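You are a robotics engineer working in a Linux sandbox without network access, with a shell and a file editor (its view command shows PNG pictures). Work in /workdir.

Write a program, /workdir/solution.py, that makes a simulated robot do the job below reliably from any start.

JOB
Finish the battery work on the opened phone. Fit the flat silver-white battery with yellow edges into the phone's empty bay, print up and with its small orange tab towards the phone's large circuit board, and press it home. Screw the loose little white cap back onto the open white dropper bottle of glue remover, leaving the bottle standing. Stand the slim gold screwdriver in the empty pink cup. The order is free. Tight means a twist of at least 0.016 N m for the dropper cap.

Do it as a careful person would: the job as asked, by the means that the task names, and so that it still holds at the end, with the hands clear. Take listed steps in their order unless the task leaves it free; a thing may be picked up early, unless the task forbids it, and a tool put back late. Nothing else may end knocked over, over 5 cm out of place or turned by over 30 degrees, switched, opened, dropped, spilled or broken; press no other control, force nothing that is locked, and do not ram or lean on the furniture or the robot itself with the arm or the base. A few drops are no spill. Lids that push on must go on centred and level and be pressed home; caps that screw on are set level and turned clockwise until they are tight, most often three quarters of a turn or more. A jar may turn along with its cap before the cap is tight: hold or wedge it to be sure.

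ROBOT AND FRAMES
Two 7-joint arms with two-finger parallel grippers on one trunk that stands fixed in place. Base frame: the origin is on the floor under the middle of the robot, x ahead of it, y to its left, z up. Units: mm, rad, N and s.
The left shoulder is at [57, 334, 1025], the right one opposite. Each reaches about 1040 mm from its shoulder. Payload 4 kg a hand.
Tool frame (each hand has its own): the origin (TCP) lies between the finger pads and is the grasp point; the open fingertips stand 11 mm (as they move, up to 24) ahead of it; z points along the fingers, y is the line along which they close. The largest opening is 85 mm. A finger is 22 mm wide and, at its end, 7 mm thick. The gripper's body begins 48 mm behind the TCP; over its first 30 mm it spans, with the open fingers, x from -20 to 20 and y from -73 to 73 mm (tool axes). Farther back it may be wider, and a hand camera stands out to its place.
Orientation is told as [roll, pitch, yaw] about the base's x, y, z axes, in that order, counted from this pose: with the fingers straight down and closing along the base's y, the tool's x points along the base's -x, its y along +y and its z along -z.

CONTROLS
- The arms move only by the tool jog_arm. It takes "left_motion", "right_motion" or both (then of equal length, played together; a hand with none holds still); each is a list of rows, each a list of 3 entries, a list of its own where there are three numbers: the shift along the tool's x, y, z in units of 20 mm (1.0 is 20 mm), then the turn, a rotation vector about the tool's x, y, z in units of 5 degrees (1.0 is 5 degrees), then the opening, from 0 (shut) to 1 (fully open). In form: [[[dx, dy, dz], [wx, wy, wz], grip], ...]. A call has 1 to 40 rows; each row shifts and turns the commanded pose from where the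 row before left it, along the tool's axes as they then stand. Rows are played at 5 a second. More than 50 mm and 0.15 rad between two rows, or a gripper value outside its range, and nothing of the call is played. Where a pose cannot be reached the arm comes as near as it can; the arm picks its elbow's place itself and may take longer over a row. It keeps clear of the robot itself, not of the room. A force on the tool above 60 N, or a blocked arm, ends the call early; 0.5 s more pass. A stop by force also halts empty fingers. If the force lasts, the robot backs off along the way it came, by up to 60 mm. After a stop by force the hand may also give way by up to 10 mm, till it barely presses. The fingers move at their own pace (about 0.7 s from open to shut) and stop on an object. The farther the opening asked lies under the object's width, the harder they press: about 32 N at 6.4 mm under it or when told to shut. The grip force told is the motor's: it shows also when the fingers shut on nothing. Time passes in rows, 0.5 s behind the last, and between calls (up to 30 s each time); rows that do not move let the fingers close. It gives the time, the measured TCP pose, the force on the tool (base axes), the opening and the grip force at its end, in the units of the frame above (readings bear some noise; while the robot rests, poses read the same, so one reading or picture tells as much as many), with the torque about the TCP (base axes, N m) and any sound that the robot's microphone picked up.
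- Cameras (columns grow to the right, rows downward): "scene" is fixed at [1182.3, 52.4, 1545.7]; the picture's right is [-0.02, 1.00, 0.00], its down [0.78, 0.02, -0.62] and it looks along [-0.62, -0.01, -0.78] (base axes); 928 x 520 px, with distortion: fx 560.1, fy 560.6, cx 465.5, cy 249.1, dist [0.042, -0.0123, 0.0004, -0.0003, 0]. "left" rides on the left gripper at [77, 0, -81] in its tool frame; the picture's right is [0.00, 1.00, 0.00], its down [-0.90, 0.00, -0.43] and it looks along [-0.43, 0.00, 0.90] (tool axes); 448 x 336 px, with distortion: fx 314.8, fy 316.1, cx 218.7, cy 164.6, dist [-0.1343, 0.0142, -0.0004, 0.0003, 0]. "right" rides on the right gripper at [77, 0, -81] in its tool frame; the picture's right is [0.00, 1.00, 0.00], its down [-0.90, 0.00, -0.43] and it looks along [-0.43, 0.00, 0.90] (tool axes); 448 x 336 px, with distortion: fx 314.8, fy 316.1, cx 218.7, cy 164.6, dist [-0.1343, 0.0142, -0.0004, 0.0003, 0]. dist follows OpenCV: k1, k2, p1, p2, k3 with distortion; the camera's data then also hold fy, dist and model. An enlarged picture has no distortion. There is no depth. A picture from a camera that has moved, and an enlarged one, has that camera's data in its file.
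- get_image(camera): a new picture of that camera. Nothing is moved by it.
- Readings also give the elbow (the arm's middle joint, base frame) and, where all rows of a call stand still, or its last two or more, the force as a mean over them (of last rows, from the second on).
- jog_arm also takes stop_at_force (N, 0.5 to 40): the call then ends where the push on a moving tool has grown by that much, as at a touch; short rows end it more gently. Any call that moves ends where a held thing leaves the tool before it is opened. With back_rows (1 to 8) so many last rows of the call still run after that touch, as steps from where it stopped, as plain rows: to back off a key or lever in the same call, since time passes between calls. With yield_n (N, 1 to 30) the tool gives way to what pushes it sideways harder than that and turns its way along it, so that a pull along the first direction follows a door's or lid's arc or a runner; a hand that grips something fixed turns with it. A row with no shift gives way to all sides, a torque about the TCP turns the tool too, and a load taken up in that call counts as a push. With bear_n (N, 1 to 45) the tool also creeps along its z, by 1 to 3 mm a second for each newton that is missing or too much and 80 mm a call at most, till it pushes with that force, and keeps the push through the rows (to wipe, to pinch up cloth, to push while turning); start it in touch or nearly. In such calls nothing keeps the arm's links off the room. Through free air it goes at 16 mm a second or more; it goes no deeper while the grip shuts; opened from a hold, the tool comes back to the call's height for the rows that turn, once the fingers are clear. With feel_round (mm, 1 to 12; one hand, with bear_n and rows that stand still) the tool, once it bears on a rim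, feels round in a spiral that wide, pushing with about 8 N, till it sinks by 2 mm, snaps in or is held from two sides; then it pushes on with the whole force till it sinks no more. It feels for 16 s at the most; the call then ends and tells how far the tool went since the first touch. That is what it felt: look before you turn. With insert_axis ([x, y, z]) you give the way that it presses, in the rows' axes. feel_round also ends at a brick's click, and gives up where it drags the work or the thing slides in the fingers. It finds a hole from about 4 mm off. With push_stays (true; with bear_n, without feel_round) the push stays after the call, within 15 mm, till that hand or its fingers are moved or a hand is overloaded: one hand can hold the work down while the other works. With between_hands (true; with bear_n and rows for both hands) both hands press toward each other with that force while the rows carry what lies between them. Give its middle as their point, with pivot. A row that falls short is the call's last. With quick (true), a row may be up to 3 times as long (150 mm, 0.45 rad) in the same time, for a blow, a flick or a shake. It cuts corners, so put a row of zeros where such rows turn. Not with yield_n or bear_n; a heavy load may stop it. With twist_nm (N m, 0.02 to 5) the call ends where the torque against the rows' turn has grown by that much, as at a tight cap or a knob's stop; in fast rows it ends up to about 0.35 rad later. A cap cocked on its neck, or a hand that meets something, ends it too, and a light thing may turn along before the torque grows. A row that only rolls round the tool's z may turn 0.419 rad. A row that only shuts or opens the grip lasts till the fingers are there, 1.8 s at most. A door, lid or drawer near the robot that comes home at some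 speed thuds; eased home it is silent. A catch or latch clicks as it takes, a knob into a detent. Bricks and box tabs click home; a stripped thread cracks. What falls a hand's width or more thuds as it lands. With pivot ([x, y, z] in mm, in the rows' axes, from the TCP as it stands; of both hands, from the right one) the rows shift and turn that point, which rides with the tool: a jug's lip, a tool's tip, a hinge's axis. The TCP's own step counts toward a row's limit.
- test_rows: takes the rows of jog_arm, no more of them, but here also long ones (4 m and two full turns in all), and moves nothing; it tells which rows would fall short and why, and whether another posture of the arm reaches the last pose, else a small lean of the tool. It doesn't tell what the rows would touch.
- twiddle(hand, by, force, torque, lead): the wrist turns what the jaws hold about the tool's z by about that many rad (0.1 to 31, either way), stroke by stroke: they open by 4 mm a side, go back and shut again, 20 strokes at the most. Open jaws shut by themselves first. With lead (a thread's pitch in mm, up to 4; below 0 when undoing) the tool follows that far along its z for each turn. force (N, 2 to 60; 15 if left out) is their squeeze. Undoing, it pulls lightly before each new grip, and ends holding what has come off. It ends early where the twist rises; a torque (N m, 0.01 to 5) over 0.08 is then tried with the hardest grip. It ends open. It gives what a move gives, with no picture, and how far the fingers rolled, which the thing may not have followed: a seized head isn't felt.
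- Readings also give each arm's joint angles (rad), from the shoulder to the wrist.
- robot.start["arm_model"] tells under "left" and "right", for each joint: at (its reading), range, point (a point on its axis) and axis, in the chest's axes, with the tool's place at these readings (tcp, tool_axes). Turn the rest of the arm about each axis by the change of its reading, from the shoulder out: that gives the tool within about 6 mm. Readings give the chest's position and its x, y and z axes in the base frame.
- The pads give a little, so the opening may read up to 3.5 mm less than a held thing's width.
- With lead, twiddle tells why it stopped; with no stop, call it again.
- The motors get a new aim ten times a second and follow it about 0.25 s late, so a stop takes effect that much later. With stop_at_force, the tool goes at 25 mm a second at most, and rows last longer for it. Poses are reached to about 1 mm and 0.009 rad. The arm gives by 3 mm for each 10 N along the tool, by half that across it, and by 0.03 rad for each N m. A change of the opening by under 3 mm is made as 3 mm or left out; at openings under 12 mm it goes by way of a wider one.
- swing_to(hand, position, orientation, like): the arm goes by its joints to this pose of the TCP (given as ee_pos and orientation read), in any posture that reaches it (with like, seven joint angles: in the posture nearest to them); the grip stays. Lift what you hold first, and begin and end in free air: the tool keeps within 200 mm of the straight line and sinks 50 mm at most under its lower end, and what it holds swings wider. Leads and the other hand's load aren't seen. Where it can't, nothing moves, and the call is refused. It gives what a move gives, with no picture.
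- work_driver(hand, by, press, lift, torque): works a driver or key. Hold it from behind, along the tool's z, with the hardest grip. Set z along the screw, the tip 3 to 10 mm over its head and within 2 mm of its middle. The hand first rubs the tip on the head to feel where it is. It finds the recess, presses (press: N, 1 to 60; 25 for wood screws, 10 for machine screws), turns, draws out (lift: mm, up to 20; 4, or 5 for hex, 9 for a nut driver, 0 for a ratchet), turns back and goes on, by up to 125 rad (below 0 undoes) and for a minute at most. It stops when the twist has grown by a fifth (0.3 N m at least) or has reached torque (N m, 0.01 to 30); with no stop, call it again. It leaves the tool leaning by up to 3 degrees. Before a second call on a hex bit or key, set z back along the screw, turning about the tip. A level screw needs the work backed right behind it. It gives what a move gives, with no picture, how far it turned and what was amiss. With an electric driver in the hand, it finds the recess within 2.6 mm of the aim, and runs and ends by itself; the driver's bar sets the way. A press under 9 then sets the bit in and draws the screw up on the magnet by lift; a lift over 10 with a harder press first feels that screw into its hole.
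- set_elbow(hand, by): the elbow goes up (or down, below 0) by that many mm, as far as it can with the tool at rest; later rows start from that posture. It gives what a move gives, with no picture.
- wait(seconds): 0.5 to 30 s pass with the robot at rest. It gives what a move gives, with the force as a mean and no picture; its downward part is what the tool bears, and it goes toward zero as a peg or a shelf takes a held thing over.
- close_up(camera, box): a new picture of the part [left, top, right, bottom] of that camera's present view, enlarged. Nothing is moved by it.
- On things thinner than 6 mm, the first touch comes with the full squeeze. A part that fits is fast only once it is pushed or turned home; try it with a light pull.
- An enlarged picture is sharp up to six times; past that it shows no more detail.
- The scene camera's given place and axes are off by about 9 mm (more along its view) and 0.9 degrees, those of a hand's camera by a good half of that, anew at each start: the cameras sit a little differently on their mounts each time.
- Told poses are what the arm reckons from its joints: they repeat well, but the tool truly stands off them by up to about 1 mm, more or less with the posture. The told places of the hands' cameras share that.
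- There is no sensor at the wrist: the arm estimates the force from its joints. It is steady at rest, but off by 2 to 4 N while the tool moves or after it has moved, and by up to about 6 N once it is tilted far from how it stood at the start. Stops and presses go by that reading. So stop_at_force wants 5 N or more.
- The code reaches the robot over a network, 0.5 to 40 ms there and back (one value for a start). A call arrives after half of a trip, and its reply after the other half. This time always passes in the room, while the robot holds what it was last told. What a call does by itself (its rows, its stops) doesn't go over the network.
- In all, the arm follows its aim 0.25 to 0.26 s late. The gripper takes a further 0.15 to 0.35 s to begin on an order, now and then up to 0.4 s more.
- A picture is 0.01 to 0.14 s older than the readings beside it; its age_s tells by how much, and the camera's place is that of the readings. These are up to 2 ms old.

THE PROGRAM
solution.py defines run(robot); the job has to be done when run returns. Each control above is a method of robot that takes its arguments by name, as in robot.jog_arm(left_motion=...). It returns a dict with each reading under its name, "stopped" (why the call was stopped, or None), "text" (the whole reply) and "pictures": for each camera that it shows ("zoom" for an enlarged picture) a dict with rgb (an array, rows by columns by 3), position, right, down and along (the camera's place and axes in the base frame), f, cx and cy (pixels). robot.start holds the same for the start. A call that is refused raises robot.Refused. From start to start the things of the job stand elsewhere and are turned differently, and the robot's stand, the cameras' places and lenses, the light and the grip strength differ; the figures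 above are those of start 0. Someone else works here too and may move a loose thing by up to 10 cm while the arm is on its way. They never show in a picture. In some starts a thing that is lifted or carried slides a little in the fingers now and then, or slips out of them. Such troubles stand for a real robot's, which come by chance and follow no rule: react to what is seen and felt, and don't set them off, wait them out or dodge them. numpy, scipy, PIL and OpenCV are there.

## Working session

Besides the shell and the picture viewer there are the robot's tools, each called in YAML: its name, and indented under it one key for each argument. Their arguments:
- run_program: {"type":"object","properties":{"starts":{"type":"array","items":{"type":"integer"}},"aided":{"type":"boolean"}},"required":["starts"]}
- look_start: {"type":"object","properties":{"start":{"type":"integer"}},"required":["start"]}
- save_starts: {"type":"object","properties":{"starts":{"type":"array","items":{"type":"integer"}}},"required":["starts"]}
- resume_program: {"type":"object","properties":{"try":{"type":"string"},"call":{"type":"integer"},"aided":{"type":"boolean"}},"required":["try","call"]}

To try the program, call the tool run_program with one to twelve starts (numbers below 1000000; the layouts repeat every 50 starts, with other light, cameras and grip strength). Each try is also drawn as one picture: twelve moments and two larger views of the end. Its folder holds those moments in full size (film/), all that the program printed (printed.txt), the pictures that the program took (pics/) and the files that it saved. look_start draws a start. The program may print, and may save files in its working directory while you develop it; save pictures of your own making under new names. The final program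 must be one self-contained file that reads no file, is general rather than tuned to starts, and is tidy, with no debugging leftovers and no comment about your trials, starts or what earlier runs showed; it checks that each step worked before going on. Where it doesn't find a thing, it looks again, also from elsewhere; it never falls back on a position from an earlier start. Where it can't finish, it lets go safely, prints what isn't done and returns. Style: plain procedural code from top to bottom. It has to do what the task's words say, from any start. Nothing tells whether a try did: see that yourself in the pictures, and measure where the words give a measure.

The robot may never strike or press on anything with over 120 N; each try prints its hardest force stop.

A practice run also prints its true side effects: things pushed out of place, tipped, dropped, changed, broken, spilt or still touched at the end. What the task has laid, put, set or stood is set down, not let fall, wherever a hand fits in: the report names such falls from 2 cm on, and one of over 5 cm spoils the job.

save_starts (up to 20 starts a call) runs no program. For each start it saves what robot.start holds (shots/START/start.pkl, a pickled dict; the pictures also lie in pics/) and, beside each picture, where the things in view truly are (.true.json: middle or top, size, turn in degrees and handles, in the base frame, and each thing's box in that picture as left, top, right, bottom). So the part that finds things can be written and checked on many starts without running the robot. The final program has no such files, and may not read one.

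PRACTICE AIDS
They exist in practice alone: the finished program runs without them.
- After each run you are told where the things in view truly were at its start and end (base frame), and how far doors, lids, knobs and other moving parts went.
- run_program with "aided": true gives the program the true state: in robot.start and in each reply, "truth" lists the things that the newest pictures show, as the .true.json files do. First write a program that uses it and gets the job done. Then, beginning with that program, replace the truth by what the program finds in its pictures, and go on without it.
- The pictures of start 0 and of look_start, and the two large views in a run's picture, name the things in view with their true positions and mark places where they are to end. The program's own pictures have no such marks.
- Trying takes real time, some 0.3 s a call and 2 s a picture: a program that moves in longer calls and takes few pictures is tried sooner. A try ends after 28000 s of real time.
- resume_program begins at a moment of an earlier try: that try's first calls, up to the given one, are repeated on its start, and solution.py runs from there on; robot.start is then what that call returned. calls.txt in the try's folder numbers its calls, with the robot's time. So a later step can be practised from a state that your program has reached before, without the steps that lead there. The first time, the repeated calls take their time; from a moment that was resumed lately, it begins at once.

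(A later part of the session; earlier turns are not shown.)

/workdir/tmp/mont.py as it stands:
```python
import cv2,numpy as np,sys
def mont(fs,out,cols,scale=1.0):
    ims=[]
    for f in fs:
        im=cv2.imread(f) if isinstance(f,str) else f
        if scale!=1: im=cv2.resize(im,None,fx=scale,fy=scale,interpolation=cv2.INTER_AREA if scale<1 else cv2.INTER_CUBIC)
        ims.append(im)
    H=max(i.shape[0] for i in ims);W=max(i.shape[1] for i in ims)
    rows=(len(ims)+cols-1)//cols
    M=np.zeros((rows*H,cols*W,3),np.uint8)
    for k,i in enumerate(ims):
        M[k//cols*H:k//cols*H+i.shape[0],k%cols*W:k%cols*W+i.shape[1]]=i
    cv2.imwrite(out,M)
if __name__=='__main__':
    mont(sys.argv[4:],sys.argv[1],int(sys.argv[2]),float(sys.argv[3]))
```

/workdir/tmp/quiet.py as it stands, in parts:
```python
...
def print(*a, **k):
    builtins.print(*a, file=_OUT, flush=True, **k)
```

run_program:
  starts: [3,4]
  aided: true

```text
start 3: the program ran to its end; ended at 137 s after 73 calls; force stops 0; side effects: none; picture: runs/017_start3/film.png
truly, at the start (base frame, mm): opened phone middle [901.0, -87.0, 772.0], turned -99.0 degrees; glue remover bottle middle [909.0, 174.0, 779.0], turned 43.0 degrees; precision screwdriver middle [825.0, -203.0, 767.0], turned 0.0 degrees; cup top [875.0, -210.0, 767.0], turned -90.0 degrees; warm preset key middle [820.0, -374.0, 868.0], slid to -0.0 (shut 0.0, open 2.0); temperature up key middle [833.0, -345.0, 868.0], slid to -0.0 (shut 0.0, open 2.0); temperature down key middle [843.0, -323.0, 868.0], slid to -0.0 (shut 0.0, open 2.0); air flow dial middle [833.0, -332.0, 834.0], turned to 120.0 degrees (shut 0.0, open 240.0); station power switch middle [818.0, -373.0, 829.0], turned to 12.0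 degrees (shut -12.0, open 12.0); hot air handpiece middle [830.0, -439.0, 854.0], turned -108.0 degrees
truly, at the end (base frame, mm): opened phone middle [901.0, -87.0, 772.0], turned -99.0 degrees; glue remover bottle middle [909.0, 174.0, 779.0], turned 43.0 degrees; precision screwdriver middle [827.0, -206.0, 767.0], turned -6.0 degrees; cup top [875.0, -210.0, 767.0], turned -90.0 degrees; glue wad middle [881.0, -244.0, 763.0], turned -91.0 degrees; pen cup middle [875.0, -210.0, 793.0], turned -90.0 degrees; steel bracket middle [928.0, -308.0, 760.0], turned -90.0 degrees; volume key middle [908.0, -150.0, 764.0], turned -90.0 degrees; glue scrap middle [956.0, -228.0, 763.0], turned -90.0 degrees; hot air station middle [888.0, -401.0, 843.0], turned -114.0 degrees; hot air handpiece middle [830.0, -439.0, 854.0], turned -108.0 degrees; charging port board middle [832.0, -76.0, 768.0], turned -99.0 degrees; cable scrap middle [992.0, -204.0, 763.0], turned -90.0 degrees; screw magnet middle [991.0, -185.0, 764.0], turned -90.0 degrees; repair mat middle [902.0, -74.0, 761.0], turned -88.0 degrees; main board middle [956.0, -96.0, 776.0], turned -99.0 degrees
truly, parts that move: warm preset key slides from 0 (shut) to 2 (open) mm: -0 at the start, -0 to -0 on the way, -0 at the end; temperature up key slides from 0 (shut) to 2 (open) mm: -0 at the start, -0 to -0 on the way, -0 at the end; temperature down key slides from 0 (shut) to 2 (open) mm: -0 at the start, -0 to -0 on the way, -0 at the end; air flow dial turns from 0 (shut) to 240 (open) degrees: 120 at the start, 120 to 120 on the way, 120 at the end; station power switch turns from -12 (shut) to 12 (open) degrees: 12 at the start, 12 to 12 on the way, 12 at the end

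start 4: the program ran to its end; ended at 125 s after 67 calls; force stops 0; side effects: none; picture: runs/017_start4/film.png
truly, at the start (base frame, mm): opened phone middle [851.0, -37.0, 772.0], turned -99.0 degrees; glue remover bottle middle [848.0, 195.0, 779.0], turned 31.0 degrees; precision screwdriver middle [775.0, -153.0, 767.0], turned 0.0 degrees; cup top [825.0, -160.0, 767.0], turned -90.0 degrees; warm preset key middle [770.0, -324.0, 868.0], slid to -0.0 (shut 0.0, open 2.0); temperature up key middle [783.0, -294.0, 868.0], slid to -0.0 (shut 0.0, open 2.0); air flow dial middle [784.0, -282.0, 834.0], turned to 120.0 degrees (shut 0.0, open 240.0); station power switch middle [768.0, -323.0, 829.0], turned to 12.0 degrees (shut -12.0, open 12.0); hot air handpiece middle [780.0, -388.0, 854.0], turned -108.0 degrees; pen cup middle [825.0, -160.0, 793.0], turned -90.0 degrees; charging port board middle [782.0, -26.0, 768.0], turned -99.0 degrees; glue wad middle [831.0, -193.0, 763.0], turned -91.0 degrees; hot air station middle [838.0, -351.0, 843.0], turned -114.0 degrees; earthing lead middle [744.0, -350.0, 701.0]; rubber scrap middle [856.0, -196.0, 761.0], turned -90.0 degrees; volume key middle [858.0, -100.0, 764.0], turned -90.0 degrees
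truly, at the end (base frame, mm): opened phone middle [851.0, -37.0, 772.0], turned -99.0 degrees; glue remover bottle middle [848.0, 195.0, 779.0], turned 31.0 degrees; precision screwdriver middle [775.0, -147.0, 767.0], turned -2.0 degrees; cup top [825.0, -160.0, 767.0], turned -90.0 degrees; pen cup middle [825.0, -160.0, 793.0], turned -90.0 degrees; glue wad middle [831.0, -193.0, 763.0], turned -91.0 degrees; rubber scrap middle [856.0, -196.0, 761.0], turned -90.0 degrees; volume key middle [858.0, -100.0, 764.0], turned -90.0 degrees; glue scrap middle [906.0, -178.0, 763.0], turned -90.0 degrees; charging port board middle [782.0, -26.0, 768.0], turned -99.0 degrees; cable scrap middle [942.0, -154.0, 763.0], turned -90.0 degrees; repair mat middle [851.0, -24.0, 761.0], turned -88.0 degrees; hot air station middle [838.0, -351.0, 843.0], turned -114.0 degrees; screw magnet middle [942.0, -134.0, 764.0], turned -90.0 degrees; main board middle [906.0, -46.0, 776.0], turned -99.0 degrees; hot air handpiece middle [780.0, -388.0, 854.0], turned -108.0 degrees
truly, parts that move: warm preset key slides from 0 (shut) to 2 (open) mm: -0 at the start, -0 to -0 on the way, -0 at the end; temperature up key slides from 0 (shut) to 2 (open) mm: -0 at the start, -0 to -0 on the way, -0 at the end; air flow dial turns from 0 (shut) to 240 (open) degrees: 120 at the start, 120 to 120 on the way, 120 at the end; station power switch turns from -12 (shut) to 12 (open) degrees: 12 at the start, 12 to 12 on the way, 12 at the end
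```

```bash
cd /workdir; for k in 3 4; do echo == $k; grep -E "inhand|MOVED|low" runs/017_start$k/out.txt | sed 's/inhand//; s/\.0//g' | cut -c1-130; done
```

```text
== 3
low corner [ 812.  -250.   759.5] q4 0.644
   grip  [47.  0. 19.] [825, -203, 768] -1 91 w 11.2   18.2
   [-4, 0, 15]  [47. -0. 19.] [820, -203, 782] -1 91 w 11.2   19.5
   [-4, 25, 25]  [47.  0. 20.] [821, -179, 792] -1 91 w 11.2   21.3
   [-4, 25, 60]  [47.  0. 20.] [821, -178, 827] -1 91 w 11.2   23.2
   [-4, 0, 30]  [46. -0. 19.] [820, -204, 798] -1 91 w 11.2   25.1
   [-4, 25, 30]  [46. -0. 19.] [820, -179, 797] -1 91 w 11.2   26.9
   [-4, 25, 60]  [47. -0. 19.] [820, -178, 827] -1 91 w 11.2   28.6
   [-4, 0, 15]  [47. -0. 19.] [820, -204, 782] -1 91 w 11.2   30.9
   [0, 0, 1.5]  [47. -0. 19.] [824, -204, 769] -1 91 w 11.2   32.3
low corner [ 810.6 -250.9  759.7] q4 0.651
   grip  [47. -1. 19.] [824, -204, 768] -2 91 w 11.2   44.5
   [-4, 0, 15]  [47.  0. 19.] [820, -204, 782] -2 91 w 11.2   45.9
   [-4, 25, 25]  [47.  0. 19.] [820, -179, 792] -2 91 w 11.2   47.6
   [-4, 25, 60]  [47.  0. 20.] [820, -179, 827] -2 91 w 11.2   49.5
   [-4, 0, 30]  [47. -0. 19.] [820, -204, 797] -2 91 w 11.2   51.5
   [-4, 25, 30]  [47.  0. 19.] [821, -180, 797] -2 91 w 11.2   53.2
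   [-4, 25, 60]  [47.  0. 19.] [821, -180, 827] -2 91 w 11.2   54.9
   [-4, 0, 15]  [47.  0. 20.] [821, -205, 782] -2 91 w 11.2   57.2
   [0, 0, 1.5]  [46.  0. 19.] [825, -205, 769] -2 91 w 11.2   58.6
low corner [ 810.4 -252.1  759.9] q4 0.651
   grip  [47.  0. 19.] [825, -205, 768] -3 91 w 11.2   70.4
   [-4, 0, 15]  [48. -0. 19.] [821, -204, 782] -3 91 w 11.2   71.7
   [-4, 25, 25]  [48.  0. 19.] [821, -180, 792] -3 91 w 11.2   73.4
   [-4, 25, 60]  [48.  0. 19.] [821, -179, 828] -3 91 w 11.2   75.4
   [-4, 0, 30]  [48. -0. 19.] [821, -205, 797] -3 91 w 11.2   77.3
   [-4, 25, 30]  [47. -0. 19.] [821, -180, 797] -3 91 w 11.2   79
   [-4, 25, 60]  [48.  0. 19.] [821, -180, 828] -3 91 w 11.2   80.8
   [-4, 0, 15]  [48. -0. 19.] [821, -205, 782] -3 91 w 11.2   83.1
   [0, 0, 1.5]  [48.  0. 19.] [825, -205, 769] -3 91 w 11.2   84.4
low corner [ 810.3 -251.9  759.6] q4 0.663
   grip  [47.  1. 19.] [826, -205, 768] -5 90 w 11.2   96
   [-4, 0, 15]  [48.  1. 20.] [822, -205, 782] -5 90 w 11.2   97.3
   [-4, 25, 25]  [47.  1. 19.] [822, -181, 792] -5 90 w 11.2   99.1
   [-4, 25, 60]  [47.  1. 20.] [822, -181, 827] -5 90 w 11.2   101
   [-4, 0, 30]  [48.  1. 19.] [822, -205, 798] -4 90 w 11.2   102.9
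   [-4, 25, 30]  [47.  1. 19.] [822, -181, 798] -4 90 w 11.2   104.7
   [-4, 25, 60]  [47.  0. 19.] [822, -181, 828] -4 90 w 11.2   106.4
   [-4, 0, 15]  [48.  1. 19.] [822, -205, 782] -4 90 w 11.2   108.7
   [0, 0, 1.5]  [47.  1. 19.] [826, -206, 769] -4 90 w 11.2   110.1
low corner [ 809.4 -253.   759.8] q4 0.654
   grip  [48.  2. 19.] [827, -206, 768] -7 91 w 11.5   121.8
   [-4, 0, 15]  [48.  2. 19.] [823, -206, 783] -6 91 w 11.5   123.2
   [-4, 25, 25]  [48.  1. 20.] [823, -181, 792] -6 91 w 11.5   124.9
   [-4, 25, 60]  [48.  1. 19.] [823, -181, 828] -6 91 w 11.5   126.8
   [-4, 0, 30]  [48.  1. 20.] [823, -206, 797] -6 90 w 11.2   128.8
   [-4, 25, 30]  [48.  1. 20.] [822, -181, 797] -6 90 w 11.2   130.5
   [-4, 25, 60]  [49.  1. 19.] [822, -181, 828] -6 90 w 11.2   132.2
   [-4, 0, 15]  [48.  1. 19.] [822, -207, 782] -6 90 w 11.2   134.6
   [0, 0, 1.5]  [48.  1. 19.] [826, -206, 769] -6 90 w 11.2   135.9
== 4
low corner [ 761.2 -200.2  759.5] q4 0.71
   grip  [47.  0. 17.] [775, -153, 768] 0 90 w 10.8   17.9
   [-4, 0, 15]  [47. -0. 18.] [771, -153, 782] 0 90 w 10.8   19.3
   [-4, 25, 25]  [47.  0. 18.] [771, -128, 792] 0 90 w 10.8   21
   [-4, 25, 60]  [47. -0. 18.] [770, -128, 827] 0 90 w 10.8   22.9
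   [-4, 0, 30]  [47. -1. 18.] [770, -152, 797] 0 90 w 10.8   24.8
   [-4, 25, 30]  [48. -1. 18.] [770, -128, 797] 0 90 w 10.8   26.6
   [-4, 25, 60]  [47. -1. 18.] [770, -128, 827] 0 90 w 10.8   28.3
   [-4, 0, 15]  [47. -0. 18.] [770, -153, 782] 0 90 w 10.8   30.6
   [0, 0, 1.5]  [47.  0. 18.] [775, -153, 769] 0 90 w 10.8   31.9
low corner [ 761.3 -201.   759.6] q4 0.712
   grip  [48.  0. 17.] [775, -153, 768] -1 90 w 10.8   43.5
   [-4, 0, 15]  [47.  0. 18.] [771, -154, 783] 0 90 w 10.8   44.9
   [-4, 25, 25]  [47.  0. 18.] [771, -129, 792] 0 90 w 10.8   46.6
   [-4, 25, 60]  [47.  0. 18.] [771, -129, 827] 0 90 w 10.8   48.5
   [-4, 0, 30]  [47. -0. 18.] [771, -154, 797] 0 90 w 10.8   50.4
   [-4, 25, 30]  [48. -0. 17.] [771, -129, 797] 0 90 w 10.8   52.2
   [-4, 25, 60]  [47.  0. 18.] [771, -129, 826] 0 90 w 10.8   53.9
   [-4, 0, 15]  [47.  0. 18.] [771, -155, 782] 0 90 w 10.8   56.2
   [0, 0, 1.5]  [47. -0. 18.] [775, -154, 768] 0 90 w 10.8   57.5
low corner [ 762.7 -201.1  759.5] q4 0.698
   grip  [47.  1. 17.] [776, -154, 768] 0 90 w 10.8   69.6
   [-4, 0, 15]  [47.  1. 18.] [773, -154, 782] 0 90 w 10.8   70.9
   [-4, 25, 25]  [48.  1. 17.] [772, -129, 793] 0 90 w 10.8   72.7
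   [-4, 25, 60]  [48.  1. 18.] [772, -129, 827] 0 90 w 10.8   74.6
   [-4, 0, 30]  [48.  1. 18.] [772, -154, 797] 0 90 w 10.8   76.5
   [-4, 25, 30]  [48.  1. 18.] [772, -129, 796] 0 90 w 10.8   78.2
   [-4, 25, 60]  [48.  1. 18.] [772, -129, 826] 0 90 w 10.8   80
   [-4, 0, 15]  [48.  0. 18.] [772, -154, 781] 0 90 w 10.8   82.3
   [0, 0, 1.5]  [48.  0. 18.] [776, -154, 768] 0 90 w 10.8   83.6
low corner [ 762.2 -202.2  759.6] q4 0.714
   grip  [48.  1. 19.] [777, -154, 767] -1 90 w 10.8   95.6
   [-4, 0, 15]  [48.  1. 19.] [773, -154, 782] -1 90 w 10.8   97
   [-4, 25, 25]  [48.  1. 18.] [773, -130, 792] -1 90 w 10.8   98.7
   [-4, 25, 60]  [48.  0. 18.] [773, -129, 827] -1 90 w 10.8   100.6
   [-4, 0, 30]  [48.  1. 18.] [773, -154, 797] -1 90 w 10.8   102.5
   [-4, 25, 30]  [48.  1. 18.] [773, -130, 797] -1 90 w 10.8   104.3
   [-4, 25, 60]  [48.  0. 18.] [772, -130, 826] -1 90 w 10.8   106
   [-4, 0, 15]  [48.  1. 18.] [773, -155, 781] -1 90 w 10.8   108.3
   [0, 0, 1.5]  [48.  1. 18.] [776, -155, 768] -1 90 w 10.8   109.7
low corner [ 763.1 -202.5  759.6] q4 0.703
   grip  [48.  1. 19.] [778, -155, 767] -2 90 w 10.8   121.2
   [-4, 0, 15]  [48.  1. 18.] [774, -154, 782] -2 90 w 10.8   122.5
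   [-4, 25, 25]  [32. -1. 43.] [775, -147, 767] -2 90 w 0 stopped in row 4 (right hand): the held thing left the tool;  123.7
```

```bash
cd /workdir; ls runs | tail -8; python3 -c "
import pickle
s=pickle.load(open('shots/1/start.pkl','rb')); print(s.keys()); print({k:(v if k!='rgb' else v.shape) for k,v in s['pictures']['scene'].items()})"; python3 tmp/mont.py tmp/m1.png 4 0.52 $(for k in 1 2 3 4 6 7 12 18 20 22 30 36 38 39 16 35; do echo shots/$k/pics/000_scene.png; done)
```

```text
015_start6
015_start7
015_start8
016_start4
016_start6
016_start8
017_start3
017_start4
dict_keys(['stopped', 'text', 'clock', 'left_ee_pos', 'left_orientation', 'left_ft_force', 'left_ft_torque', 'left_gripper_width', 'left_finger_force', 'left_joint angles', 'left_elbow', 'right_ee_pos', 'right_orientation', 'right_ft_force', 'right_ft_torque', 'right_gripper_width', 'right_finger_force', 'right_joint angles', 'right_elbow', 'chest position', 'chest axes', 'pictures', 'arm_model'])
{'position': array([ 966.1, -364. , 1561.4]), 'right': array([0.8257, 0.5642, 0.    ]), 'down': array([ 0.4527, -0.6626, -0.5967]), 'along': array([-0.3366,  0.4927, -0.8025]), 'f': 563.8, 'cx': 465.5, 'cy': 249.1, 'fy': 564.3, 'dist': array([ 0.042 , -0.0123,  0.0004, -0.0003,  0.    ]), 'model': 'radial', 'age_s': 0.036, 'rgb': (520, 928, 3)}
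```

View /workdir/tmp/m1.png

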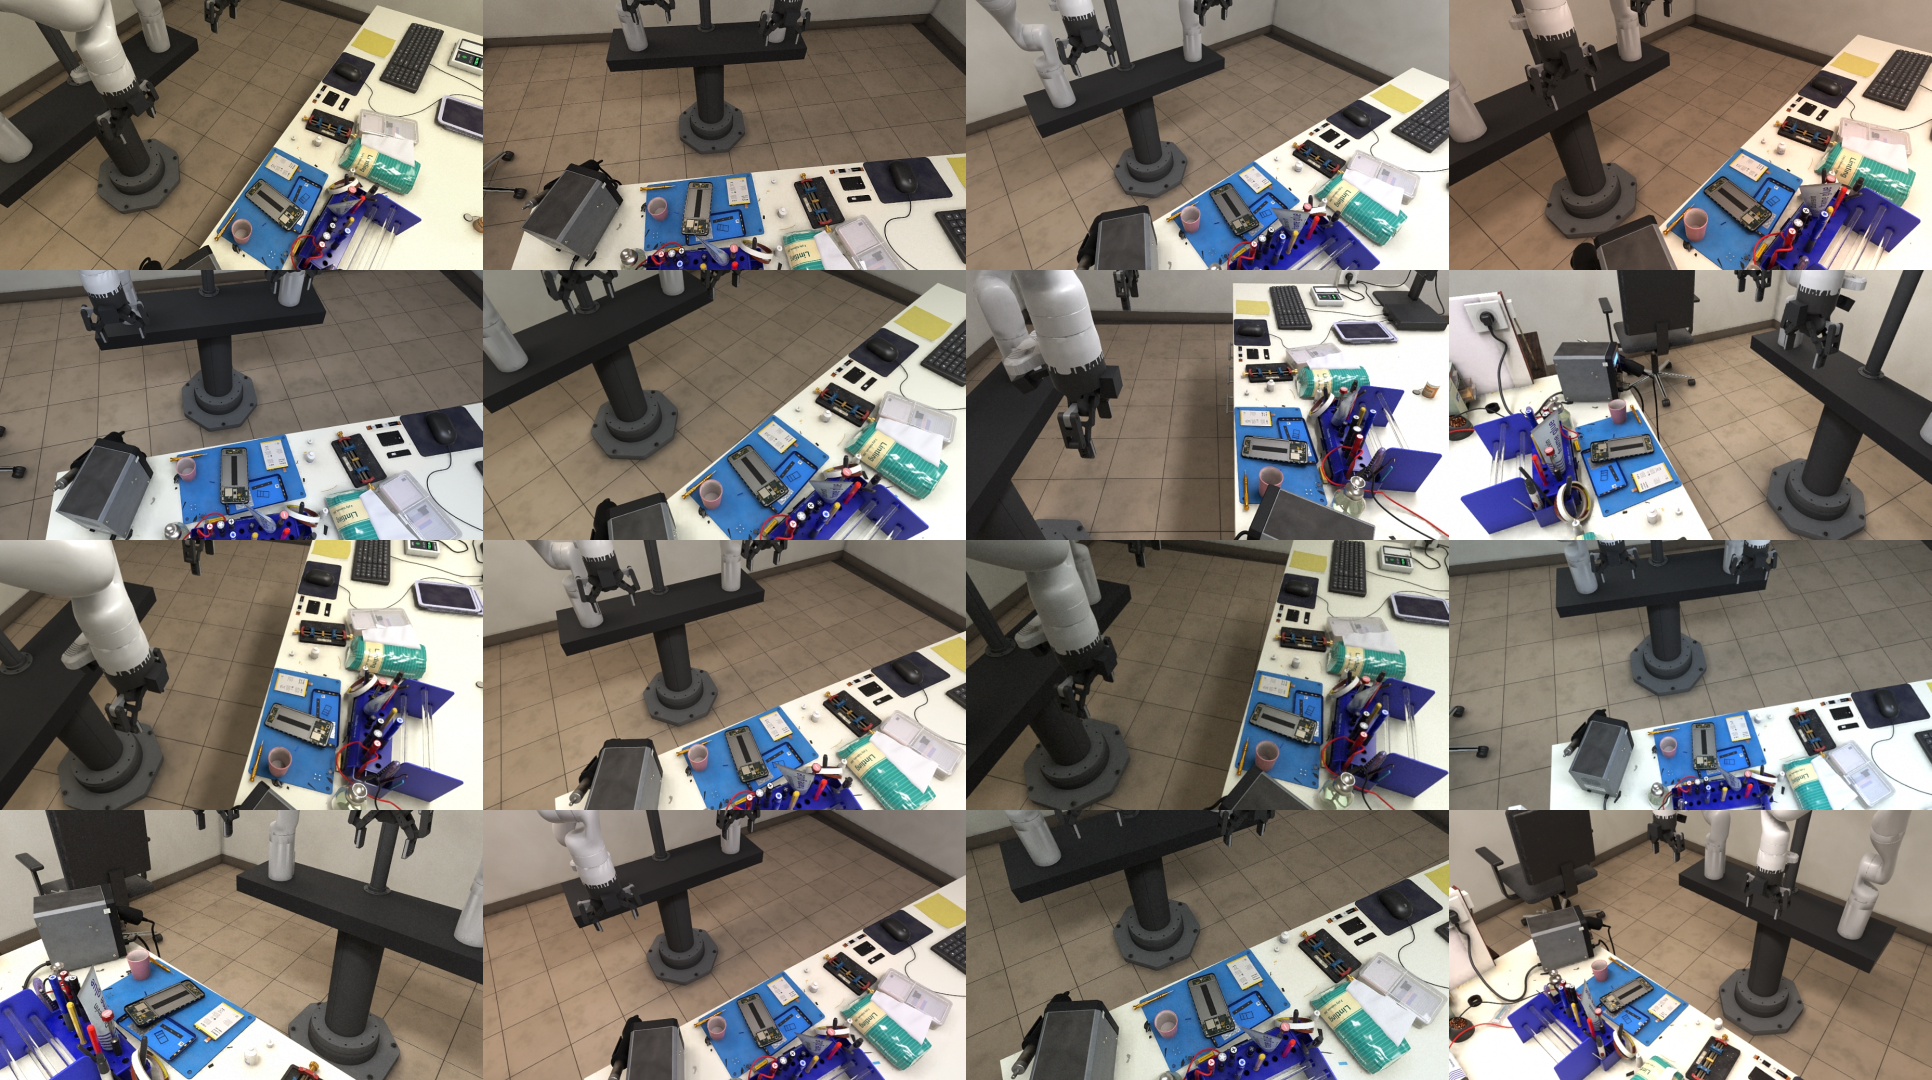

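```bash
cd /workdir; cat tmp/e8.py | sed -n 1,60p; tail -32 runs/010_start1/printed.txt | cut -c1-210
```

```text
def run(robot):
    note(robot.wait(seconds=0.5))
    h = 'left'; S[h] = 24 / 85
    bot = np.array([867.7, 222.0, 759.5])
    def place(hd):
        R = lean(hd, 35); fw = unit([R[0, 2], R[1, 2], 0])
        return bot + [0, 0, 39.5] - 0.5 * fw - corner(R, 13), R
    snap(robot, 'left')
    p, R = place(22)
    settle(robot, h, p, R)
    for tw in [0.03, 0.06, 0.12]:
        turn_about(robot, h, bot, -5, 3)
        turn_about(robot, h, bot, -35, 14, twist_nm=tw); tr('free twist %.2f' % tw); print(S['last']['left_orientation'])
        go(robot, h, p, R, tag='', step=5, turn=0.05)
    go(robot, h, grip=8, still=3, tag=''); tr('gripped')
    turn_about(robot, h, bot, -5, 3)
    r = go(robot, h, still=12, bear_n=14, insert_axis=list(cmd(h)[1].T @ [0, 0, -1.0]), push_stays=True); tr('bear')
    print(r['text'][-500:])
    note(robot.wait(seconds=1)); tr('wait')
    for tw in [0.03, 0.06]:
        p0, R0_ = cmd(h)
        w = R0_.T @ [0, 0, -math.radians(2.5)]
        r = note(robot.jog_arm(left_motion=[[[0, 0, 0], list(np.degrees(w) / 5), S[h]]] * 8, pivot=list(R0_.T @ (bot + [0, 0, 43] - p)), bear_n=14, insert_axis=list(R0_.T @ [0, 0, -1.0]), push_stays=True, twist_nm=tw))
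        CMD[h] = pose(h); tr('twist %.2f' % tw); print(S['last']['left_orientation'], pose(h)[0])
    for d in [(0, -1), (0, 1), (-1, 0), (1, 0)]:
        R0_ = cmd(h)[1]
        r = note(robot.jog_arm(left_motion=[[list(R0_.T @ [d[0] / 20, d[1] / 20, 0]), [0, 0, 0], S[h]]] * 16 + [[[0, 0, 0], [0, 0, 0], S[h]]] * 2, bear_n=14, insert_axis=list(R0_.T @ [0, 0, -1.0]), push_stays=True))
        tr('slide %s' % (d,)); print(pose(h)[0])
    CMD[h] = pose(h)
    go(robot, h, cmd(h)[0] + [0, 0, 8], still=2, tag=''); tr('up'); print(pose(h)[0])
free twist 0.12 [([868.0, 223.0, 779.0], -128.0, 0), ([868.0, 223.0, 809.0], 121.0, 0)] z 824.9 F [0.9, 2.1, -1.4] T [-0.05, -0.11, -0.28]  
[-0.002, 0.607, 2.831]
gripped [([869.0, 221.0, 779.0], -128.0, 2), ([869.0, 220.0, 809.0], 122.0, 2)] z 825.5 F [-1.1, 0.8, 0.0] T [-0.05, -0.17, -0.14]  
go [864.8 218.6 824.6] e [ 2.4 -1.8 -0.8] [-0.  -0.9 -0. ]  F [-5.0, 1.8, 13.7] T [0.0, -0.33, -0.04] w 13.2 23.7 q6 0.581 t 145.2 
bear [([872.0, 221.0, 779.0], -131.0, 0), ([872.0, 221.0, 809.0], 118.0, 1)] z 824.6 F [-5.0, 1.8, 13.7] T [0.0, -0.33, -0.04]  
 -150.4, 1014.3]
right_orientation: [-0.002, 0.0, 0.0]
right_ft_force: [0.1, -1.1, 1.2]
right_mean force: [0.11, -0.95, 1.33]
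right_ft_torque: [0.48, 0.05, -0.06]
right_gripper_width: 85.2
right_finger_force: 0.1
right_joint angles: [-0.019, 0.559, -0.674, 1.326, 0.346, 1.374, 2.496]
right_elbow: [280.1, -341.0, 1384.0]
left joints allow a turn about the tool's z of: [4.189, -2.967]
chest position: [-0.6, -0.4, 1024.7]
chest axes: [[1.0, 0.0, 0.0005], [0.0, 1.0, 0.0001], [-0.0005, -0.0001, 1.0]]
wait [([873.0, 220.0, 779.0], -131.0, 0), ([873.0, 220.0, 809.0], 119.0, 0)] z 824.5 F [-4.2, 1.7, 13.3] T [0.0, -0.34, -0.04]  
twist 0.03 [([873.0, 221.0, 779.0], -130.0, 0), ([873.0, 221.0, 809.0], 120.0, 0)] z 824.2 F [-0.8, 0.4, -0.3] T [0.04, -0.18, -0.05] stopped in row 3 (left hand): the torque grew by the amount asked; the comma
[0.007, 0.625, -2.876] [865.3 218.9 824.2]
twist 0.06 [([877.0, 220.0, 779.0], -136.0, 0), ([877.0, 220.0, 809.0], 102.0, 0)] z 823.7 F [-3.4, 0.6, 12.9] T [0.16, -0.42, -0.01]  
[0.007, 0.648, 3.058] [869.2 220.4 823.7]
slide (0, -1) [([880.0, 207.0, 779.0], -136.0, 0), ([880.0, 207.0, 809.0], 103.0, 0)] z 822.7 F [-0.7, 6.1, 14.7] T [-0.1, -0.31, -0.3]  
[872.3 208.2 822.7]
slide (0, 1) [([878.0, 214.0, 779.0], -137.0, 1), ([878.0, 214.0, 809.0], 102.0, 1)] z 822.1 F [0.1, -4.3, 14.0] T [0.12, -0.2, -0.03]  
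[870.2 215.2 822.1]
slide (-1, 0) [([865.0, 219.0, 779.0], -136.0, 1), ([864.0, 219.0, 809.0], 103.0, 1)] z 822.0 F [3.7, 0.9, 13.9] T [0.11, -0.23, -0.11]  
[856.3 220.2 822. ]
slide (1, 0) [([877.0, 219.0, 779.0], -136.0, 0), ([877.0, 219.0, 809.0], 103.0, 1)] z 821.8 F [-3.3, 0.7, 13.7] T [0.07, -0.17, -0.07]  
[869.2 219.7 821.8]
up [([876.0, 219.0, 779.0], -136.0, 0), ([877.0, 219.0, 809.0], 103.0, 1)] z 821.9 F [0.6, 0.6, 5.9] T [-0.04, -0.22, -0.09]  
[869.  219.9 821.9]
```

```bash
cd /workdir; ls; ls tmp; ls runs | tail -30; cat tmp/quiet.py tmp/base.py
```

```text
pics
runs
shots
solution.py
start0
tmp
base.py
cal.py
capl.py
e1.py
e10.py
e11.py
e12.py
e13.py
e14.py
e15.py
e2.py
e3.py
e4.py
e5.py
e6.py
e7.py
e8.py
e9.py
m1.png
m2.png
m3.py
m4.py
meas.py
meas2.py
mont.py
quiet.py
show.py
vis.py
003_start1
004_start1
005_start1
006_start1
007_start1
008_start1
009_start1
010_start1
011_start1
012_start1
012_start2
013_start1
014_start1
014_start2
014_start3
014_start4
015_start1
015_start4
015_start5
015_start6
015_start7
015_start8
016_start4
016_start6
016_start8
017_start3
017_start4
import builtins
_OUT = open('out.txt', 'w')
def print(*a, **k):
    builtins.print(*a, file=_OUT, flush=True, **k)
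import math
import pickle
import numpy as np
import cv2
from scipy.spatial.transform import Rotation as Rot
from scipy.optimize import least_squares

R0 = np.diag([-1.0, 1.0, -1.0])
UP = np.array([0.0, 0.0, 1.0])
def unit(v):
    v = np.asarray(v, float)
    return v / np.linalg.norm(v)
def rot(v):
    return Rot.from_rotvec(v).as_matrix()
def rotvec(R):
    return Rot.from_matrix(R).as_rotvec()
def from_rpy(o):
    return Rot.from_euler('xyz', o).as_matrix() @ R0
def to_rpy(R):
    return [float(a) for a in Rot.from_matrix(R @ R0).as_euler('xyz')]
def lean(heading, tilt, roll=0.0):
    """fingers lean by tilt (deg) towards heading (deg), camera on top"""
    h, t = math.radians(heading), math.radians(tilt)
    return rot([0, 0, h]) @ rot([0, -t, 0]) @ np.diag([1.0, -1.0, -1.0]) @ rot([0, 0, math.radians(roll)])
S = {}
def note(r):
    S['last'] = r
    return r
def pose(h):
    r = S['last']
    return np.array(r[h + '_ee_pos'], float), from_rpy(r[h + '_orientation'])
def rows_between(p0, Ra, p1, Rb, grip, step=25.0, turn=0.12):
    w = rotvec(Ra.T @ Rb)
    n = max(1, int(math.ceil(max(np.linalg.norm(p1 - p0) / step, np.linalg.norm(w) / turn))))
    rows = []
    for i in range(n):
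        Ri = Ra @ rot(w * i / n)
        rows.append([list(Ri.T @ (p1 - p0) / n / 20.0), list(np.degrees(w / n) / 5.0), grip])
    return rows
CMD = {}
def cmd(h):
    return CMD.get(h) or pose(h)
def say(tag, h, p=None, R=None):
    r = S['last']; q, Rq = pose(h)
    if p is None: p, R = cmd(h)
    ex = {k: v for k, v in r.items() if not k.startswith(('left', 'right', 'chest', 'stopped')) and k not in ('text', 'pictures', 'truth', 'clock', 'stopped')}
    print(tag, np.round(q, 1), 'e', np.round(q - p, 1), np.round(np.degrees(rotvec(Rq @ R.T)), 1), (r['stopped'] or '')[:110], 'F', r[h + '_ft_force'], 'T', r[h + '_ft_torque'], 'w', r[h + '_gripper_width'], r[h+'_finger_force'], 'q6', r[h + '_joint angles'][5], 't', r['clock'], ex or '')
def go(robot, h, p=None, R=None, grip=None, step=25.0, turn=0.12, tag='go', still=0, **kw):
    p0, Ra = cmd(h)
    if R is None: R = Ra
    p = p0 if p is None else np.array(p, float)
    if grip is not None: S[h] = grip / 85.0
    rows = rows_between(p0, Ra, p, R, S.get(h, 1.0), step, turn) + [[[0, 0, 0], [0, 0, 0], S.get(h, 1.0)]] * still
    for i in range(0, len(rows), 40):
        r = note(robot.jog_arm(**{h + '_motion': rows[i:i + 40]}, **kw))
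        if r['stopped']: break
    CMD[h] = pose(h) if r['stopped'] else (p, R)
    if tag: say(tag, h, p, R)
    return r
def settle(robot, h, p, R=None, tol=0.35, tries=8):
    p = np.array(p, float)
    go(robot, h, p, R, tag='', still=1)
    for i in range(tries):
        e = p - pose(h)[0]
        if np.linalg.norm(e) < tol: break
        go(robot, h, cmd(h)[0] + 0.6 * e, tag='', still=1)
    say('settle %d' % i, h, p, cmd(h)[1])
def swing(robot, h, p, R, like=None):
    kw = {} if like is None else {'like': list(like)}
    r = note(robot.swing_to(hand=h, position=[float(a) for a in p], orientation=to_rpy(R), **kw))
    CMD[h] = (np.array(p, float), R)
    say('swing', h)
    return r
def tip(w):
    return 11 + math.sqrt(57.5 ** 2 - (w / 2 - 5.5) ** 2) - 44
def corner(R, w):
    return R @ [-11.0, 0, tip(w)]
LOG = []
def snap(robot, cam, box=None, tag=''):
    r = robot.get_image(camera=cam) if box is None else robot.close_up(camera=cam, box=[int(b) for b in box])
    pic = r['pictures'][cam if box is None else 'zoom']
    LOG.append(dict(tag=tag, cam=cam, box=box, pic=pic, last={k: v for k, v in S['last'].items() if k != 'pictures'}, truth=r.get('truth')))
    return pic
def dump():
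    pickle.dump(LOG, open('log.pkl', 'wb'))
def project(pic, P):
    d = np.asarray(P, float) - pic['position']
    z = d @ pic['along']
    x, y = d @ pic['right'] / z, d @ pic['down'] / z
    if 'dist' in pic:
        k1, k2, p1, p2, _ = pic['dist']
        r2 = x * x + y * y
        g = 1 + k1 * r2 + k2 * r2 * r2
        x, y = x * g + 2 * p1 * x * y + p2 * (r2 + 2 * x * x), y * g + p1 * (r2 + 2 * y * y) + 2 * p2 * x * y
    return np.stack([pic['cx'] + pic['f'] * x, pic['cy'] + pic.get('fy', pic['f']) * y], -1)
CAM_AT = np.array([77.0, 0.0, -81.0]); CAM_ALONG = unit([-0.43, 0, 0.9])
def view(robot, h, target, R, dist, **kw):
    p = np.asarray(target, float) - dist * R @ CAM_ALONG - R @ CAM_AT
    return go(robot, h, p, R, **kw)
def zs(robot, cam, pic, P, half, tag=''):
    u = project(pic, P)
    H, W = pic['rgb'].shape[:2]
    hh = half * H / W
    u = np.clip(u, [half, hh], [W - half, H - hh])
    return snap(robot, cam, [u[0] - half, u[1] - hh, u[0] + half, u[1] + hh], tag)
def truth(robot, name, r=None):
    T = (r or robot.start)['truth']
    L = [t for t in T if t['name'] == name]
    return L[0] if L else None

def fly(robot, h, p=None, R=None, grip=None, tag='', **kw):
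    p0, Ra = cmd(h)
    p = p0 if p is None else np.array(p, float)
    R = Ra if R is None else R
    for i in range(3):
        r = go(robot, h, p, R, grip, tag=tag, still=2, **kw)
        q, Q = pose(h)
        if r['stopped'] or (np.linalg.norm(q - p) < 3.5 and np.linalg.norm(rotvec(Q @ R.T)) < 0.025): break
        say('SHORT', h, p, R); print(r['text'][:300])
        CMD[h] = (q, Q)
    return r
def viewf(robot, h, target, R, dist, **kw):
    return fly(robot, h, np.asarray(target, float) - dist * R @ CAM_ALONG - R @ CAM_AT, R, **kw)
def sounds(r):
    return {k: v for k, v in r.items() if not k.startswith(('left', 'right', 'chest', 'stopped')) and k not in ('text', 'pictures', 'truth', 'clock', 'stopped')}
```

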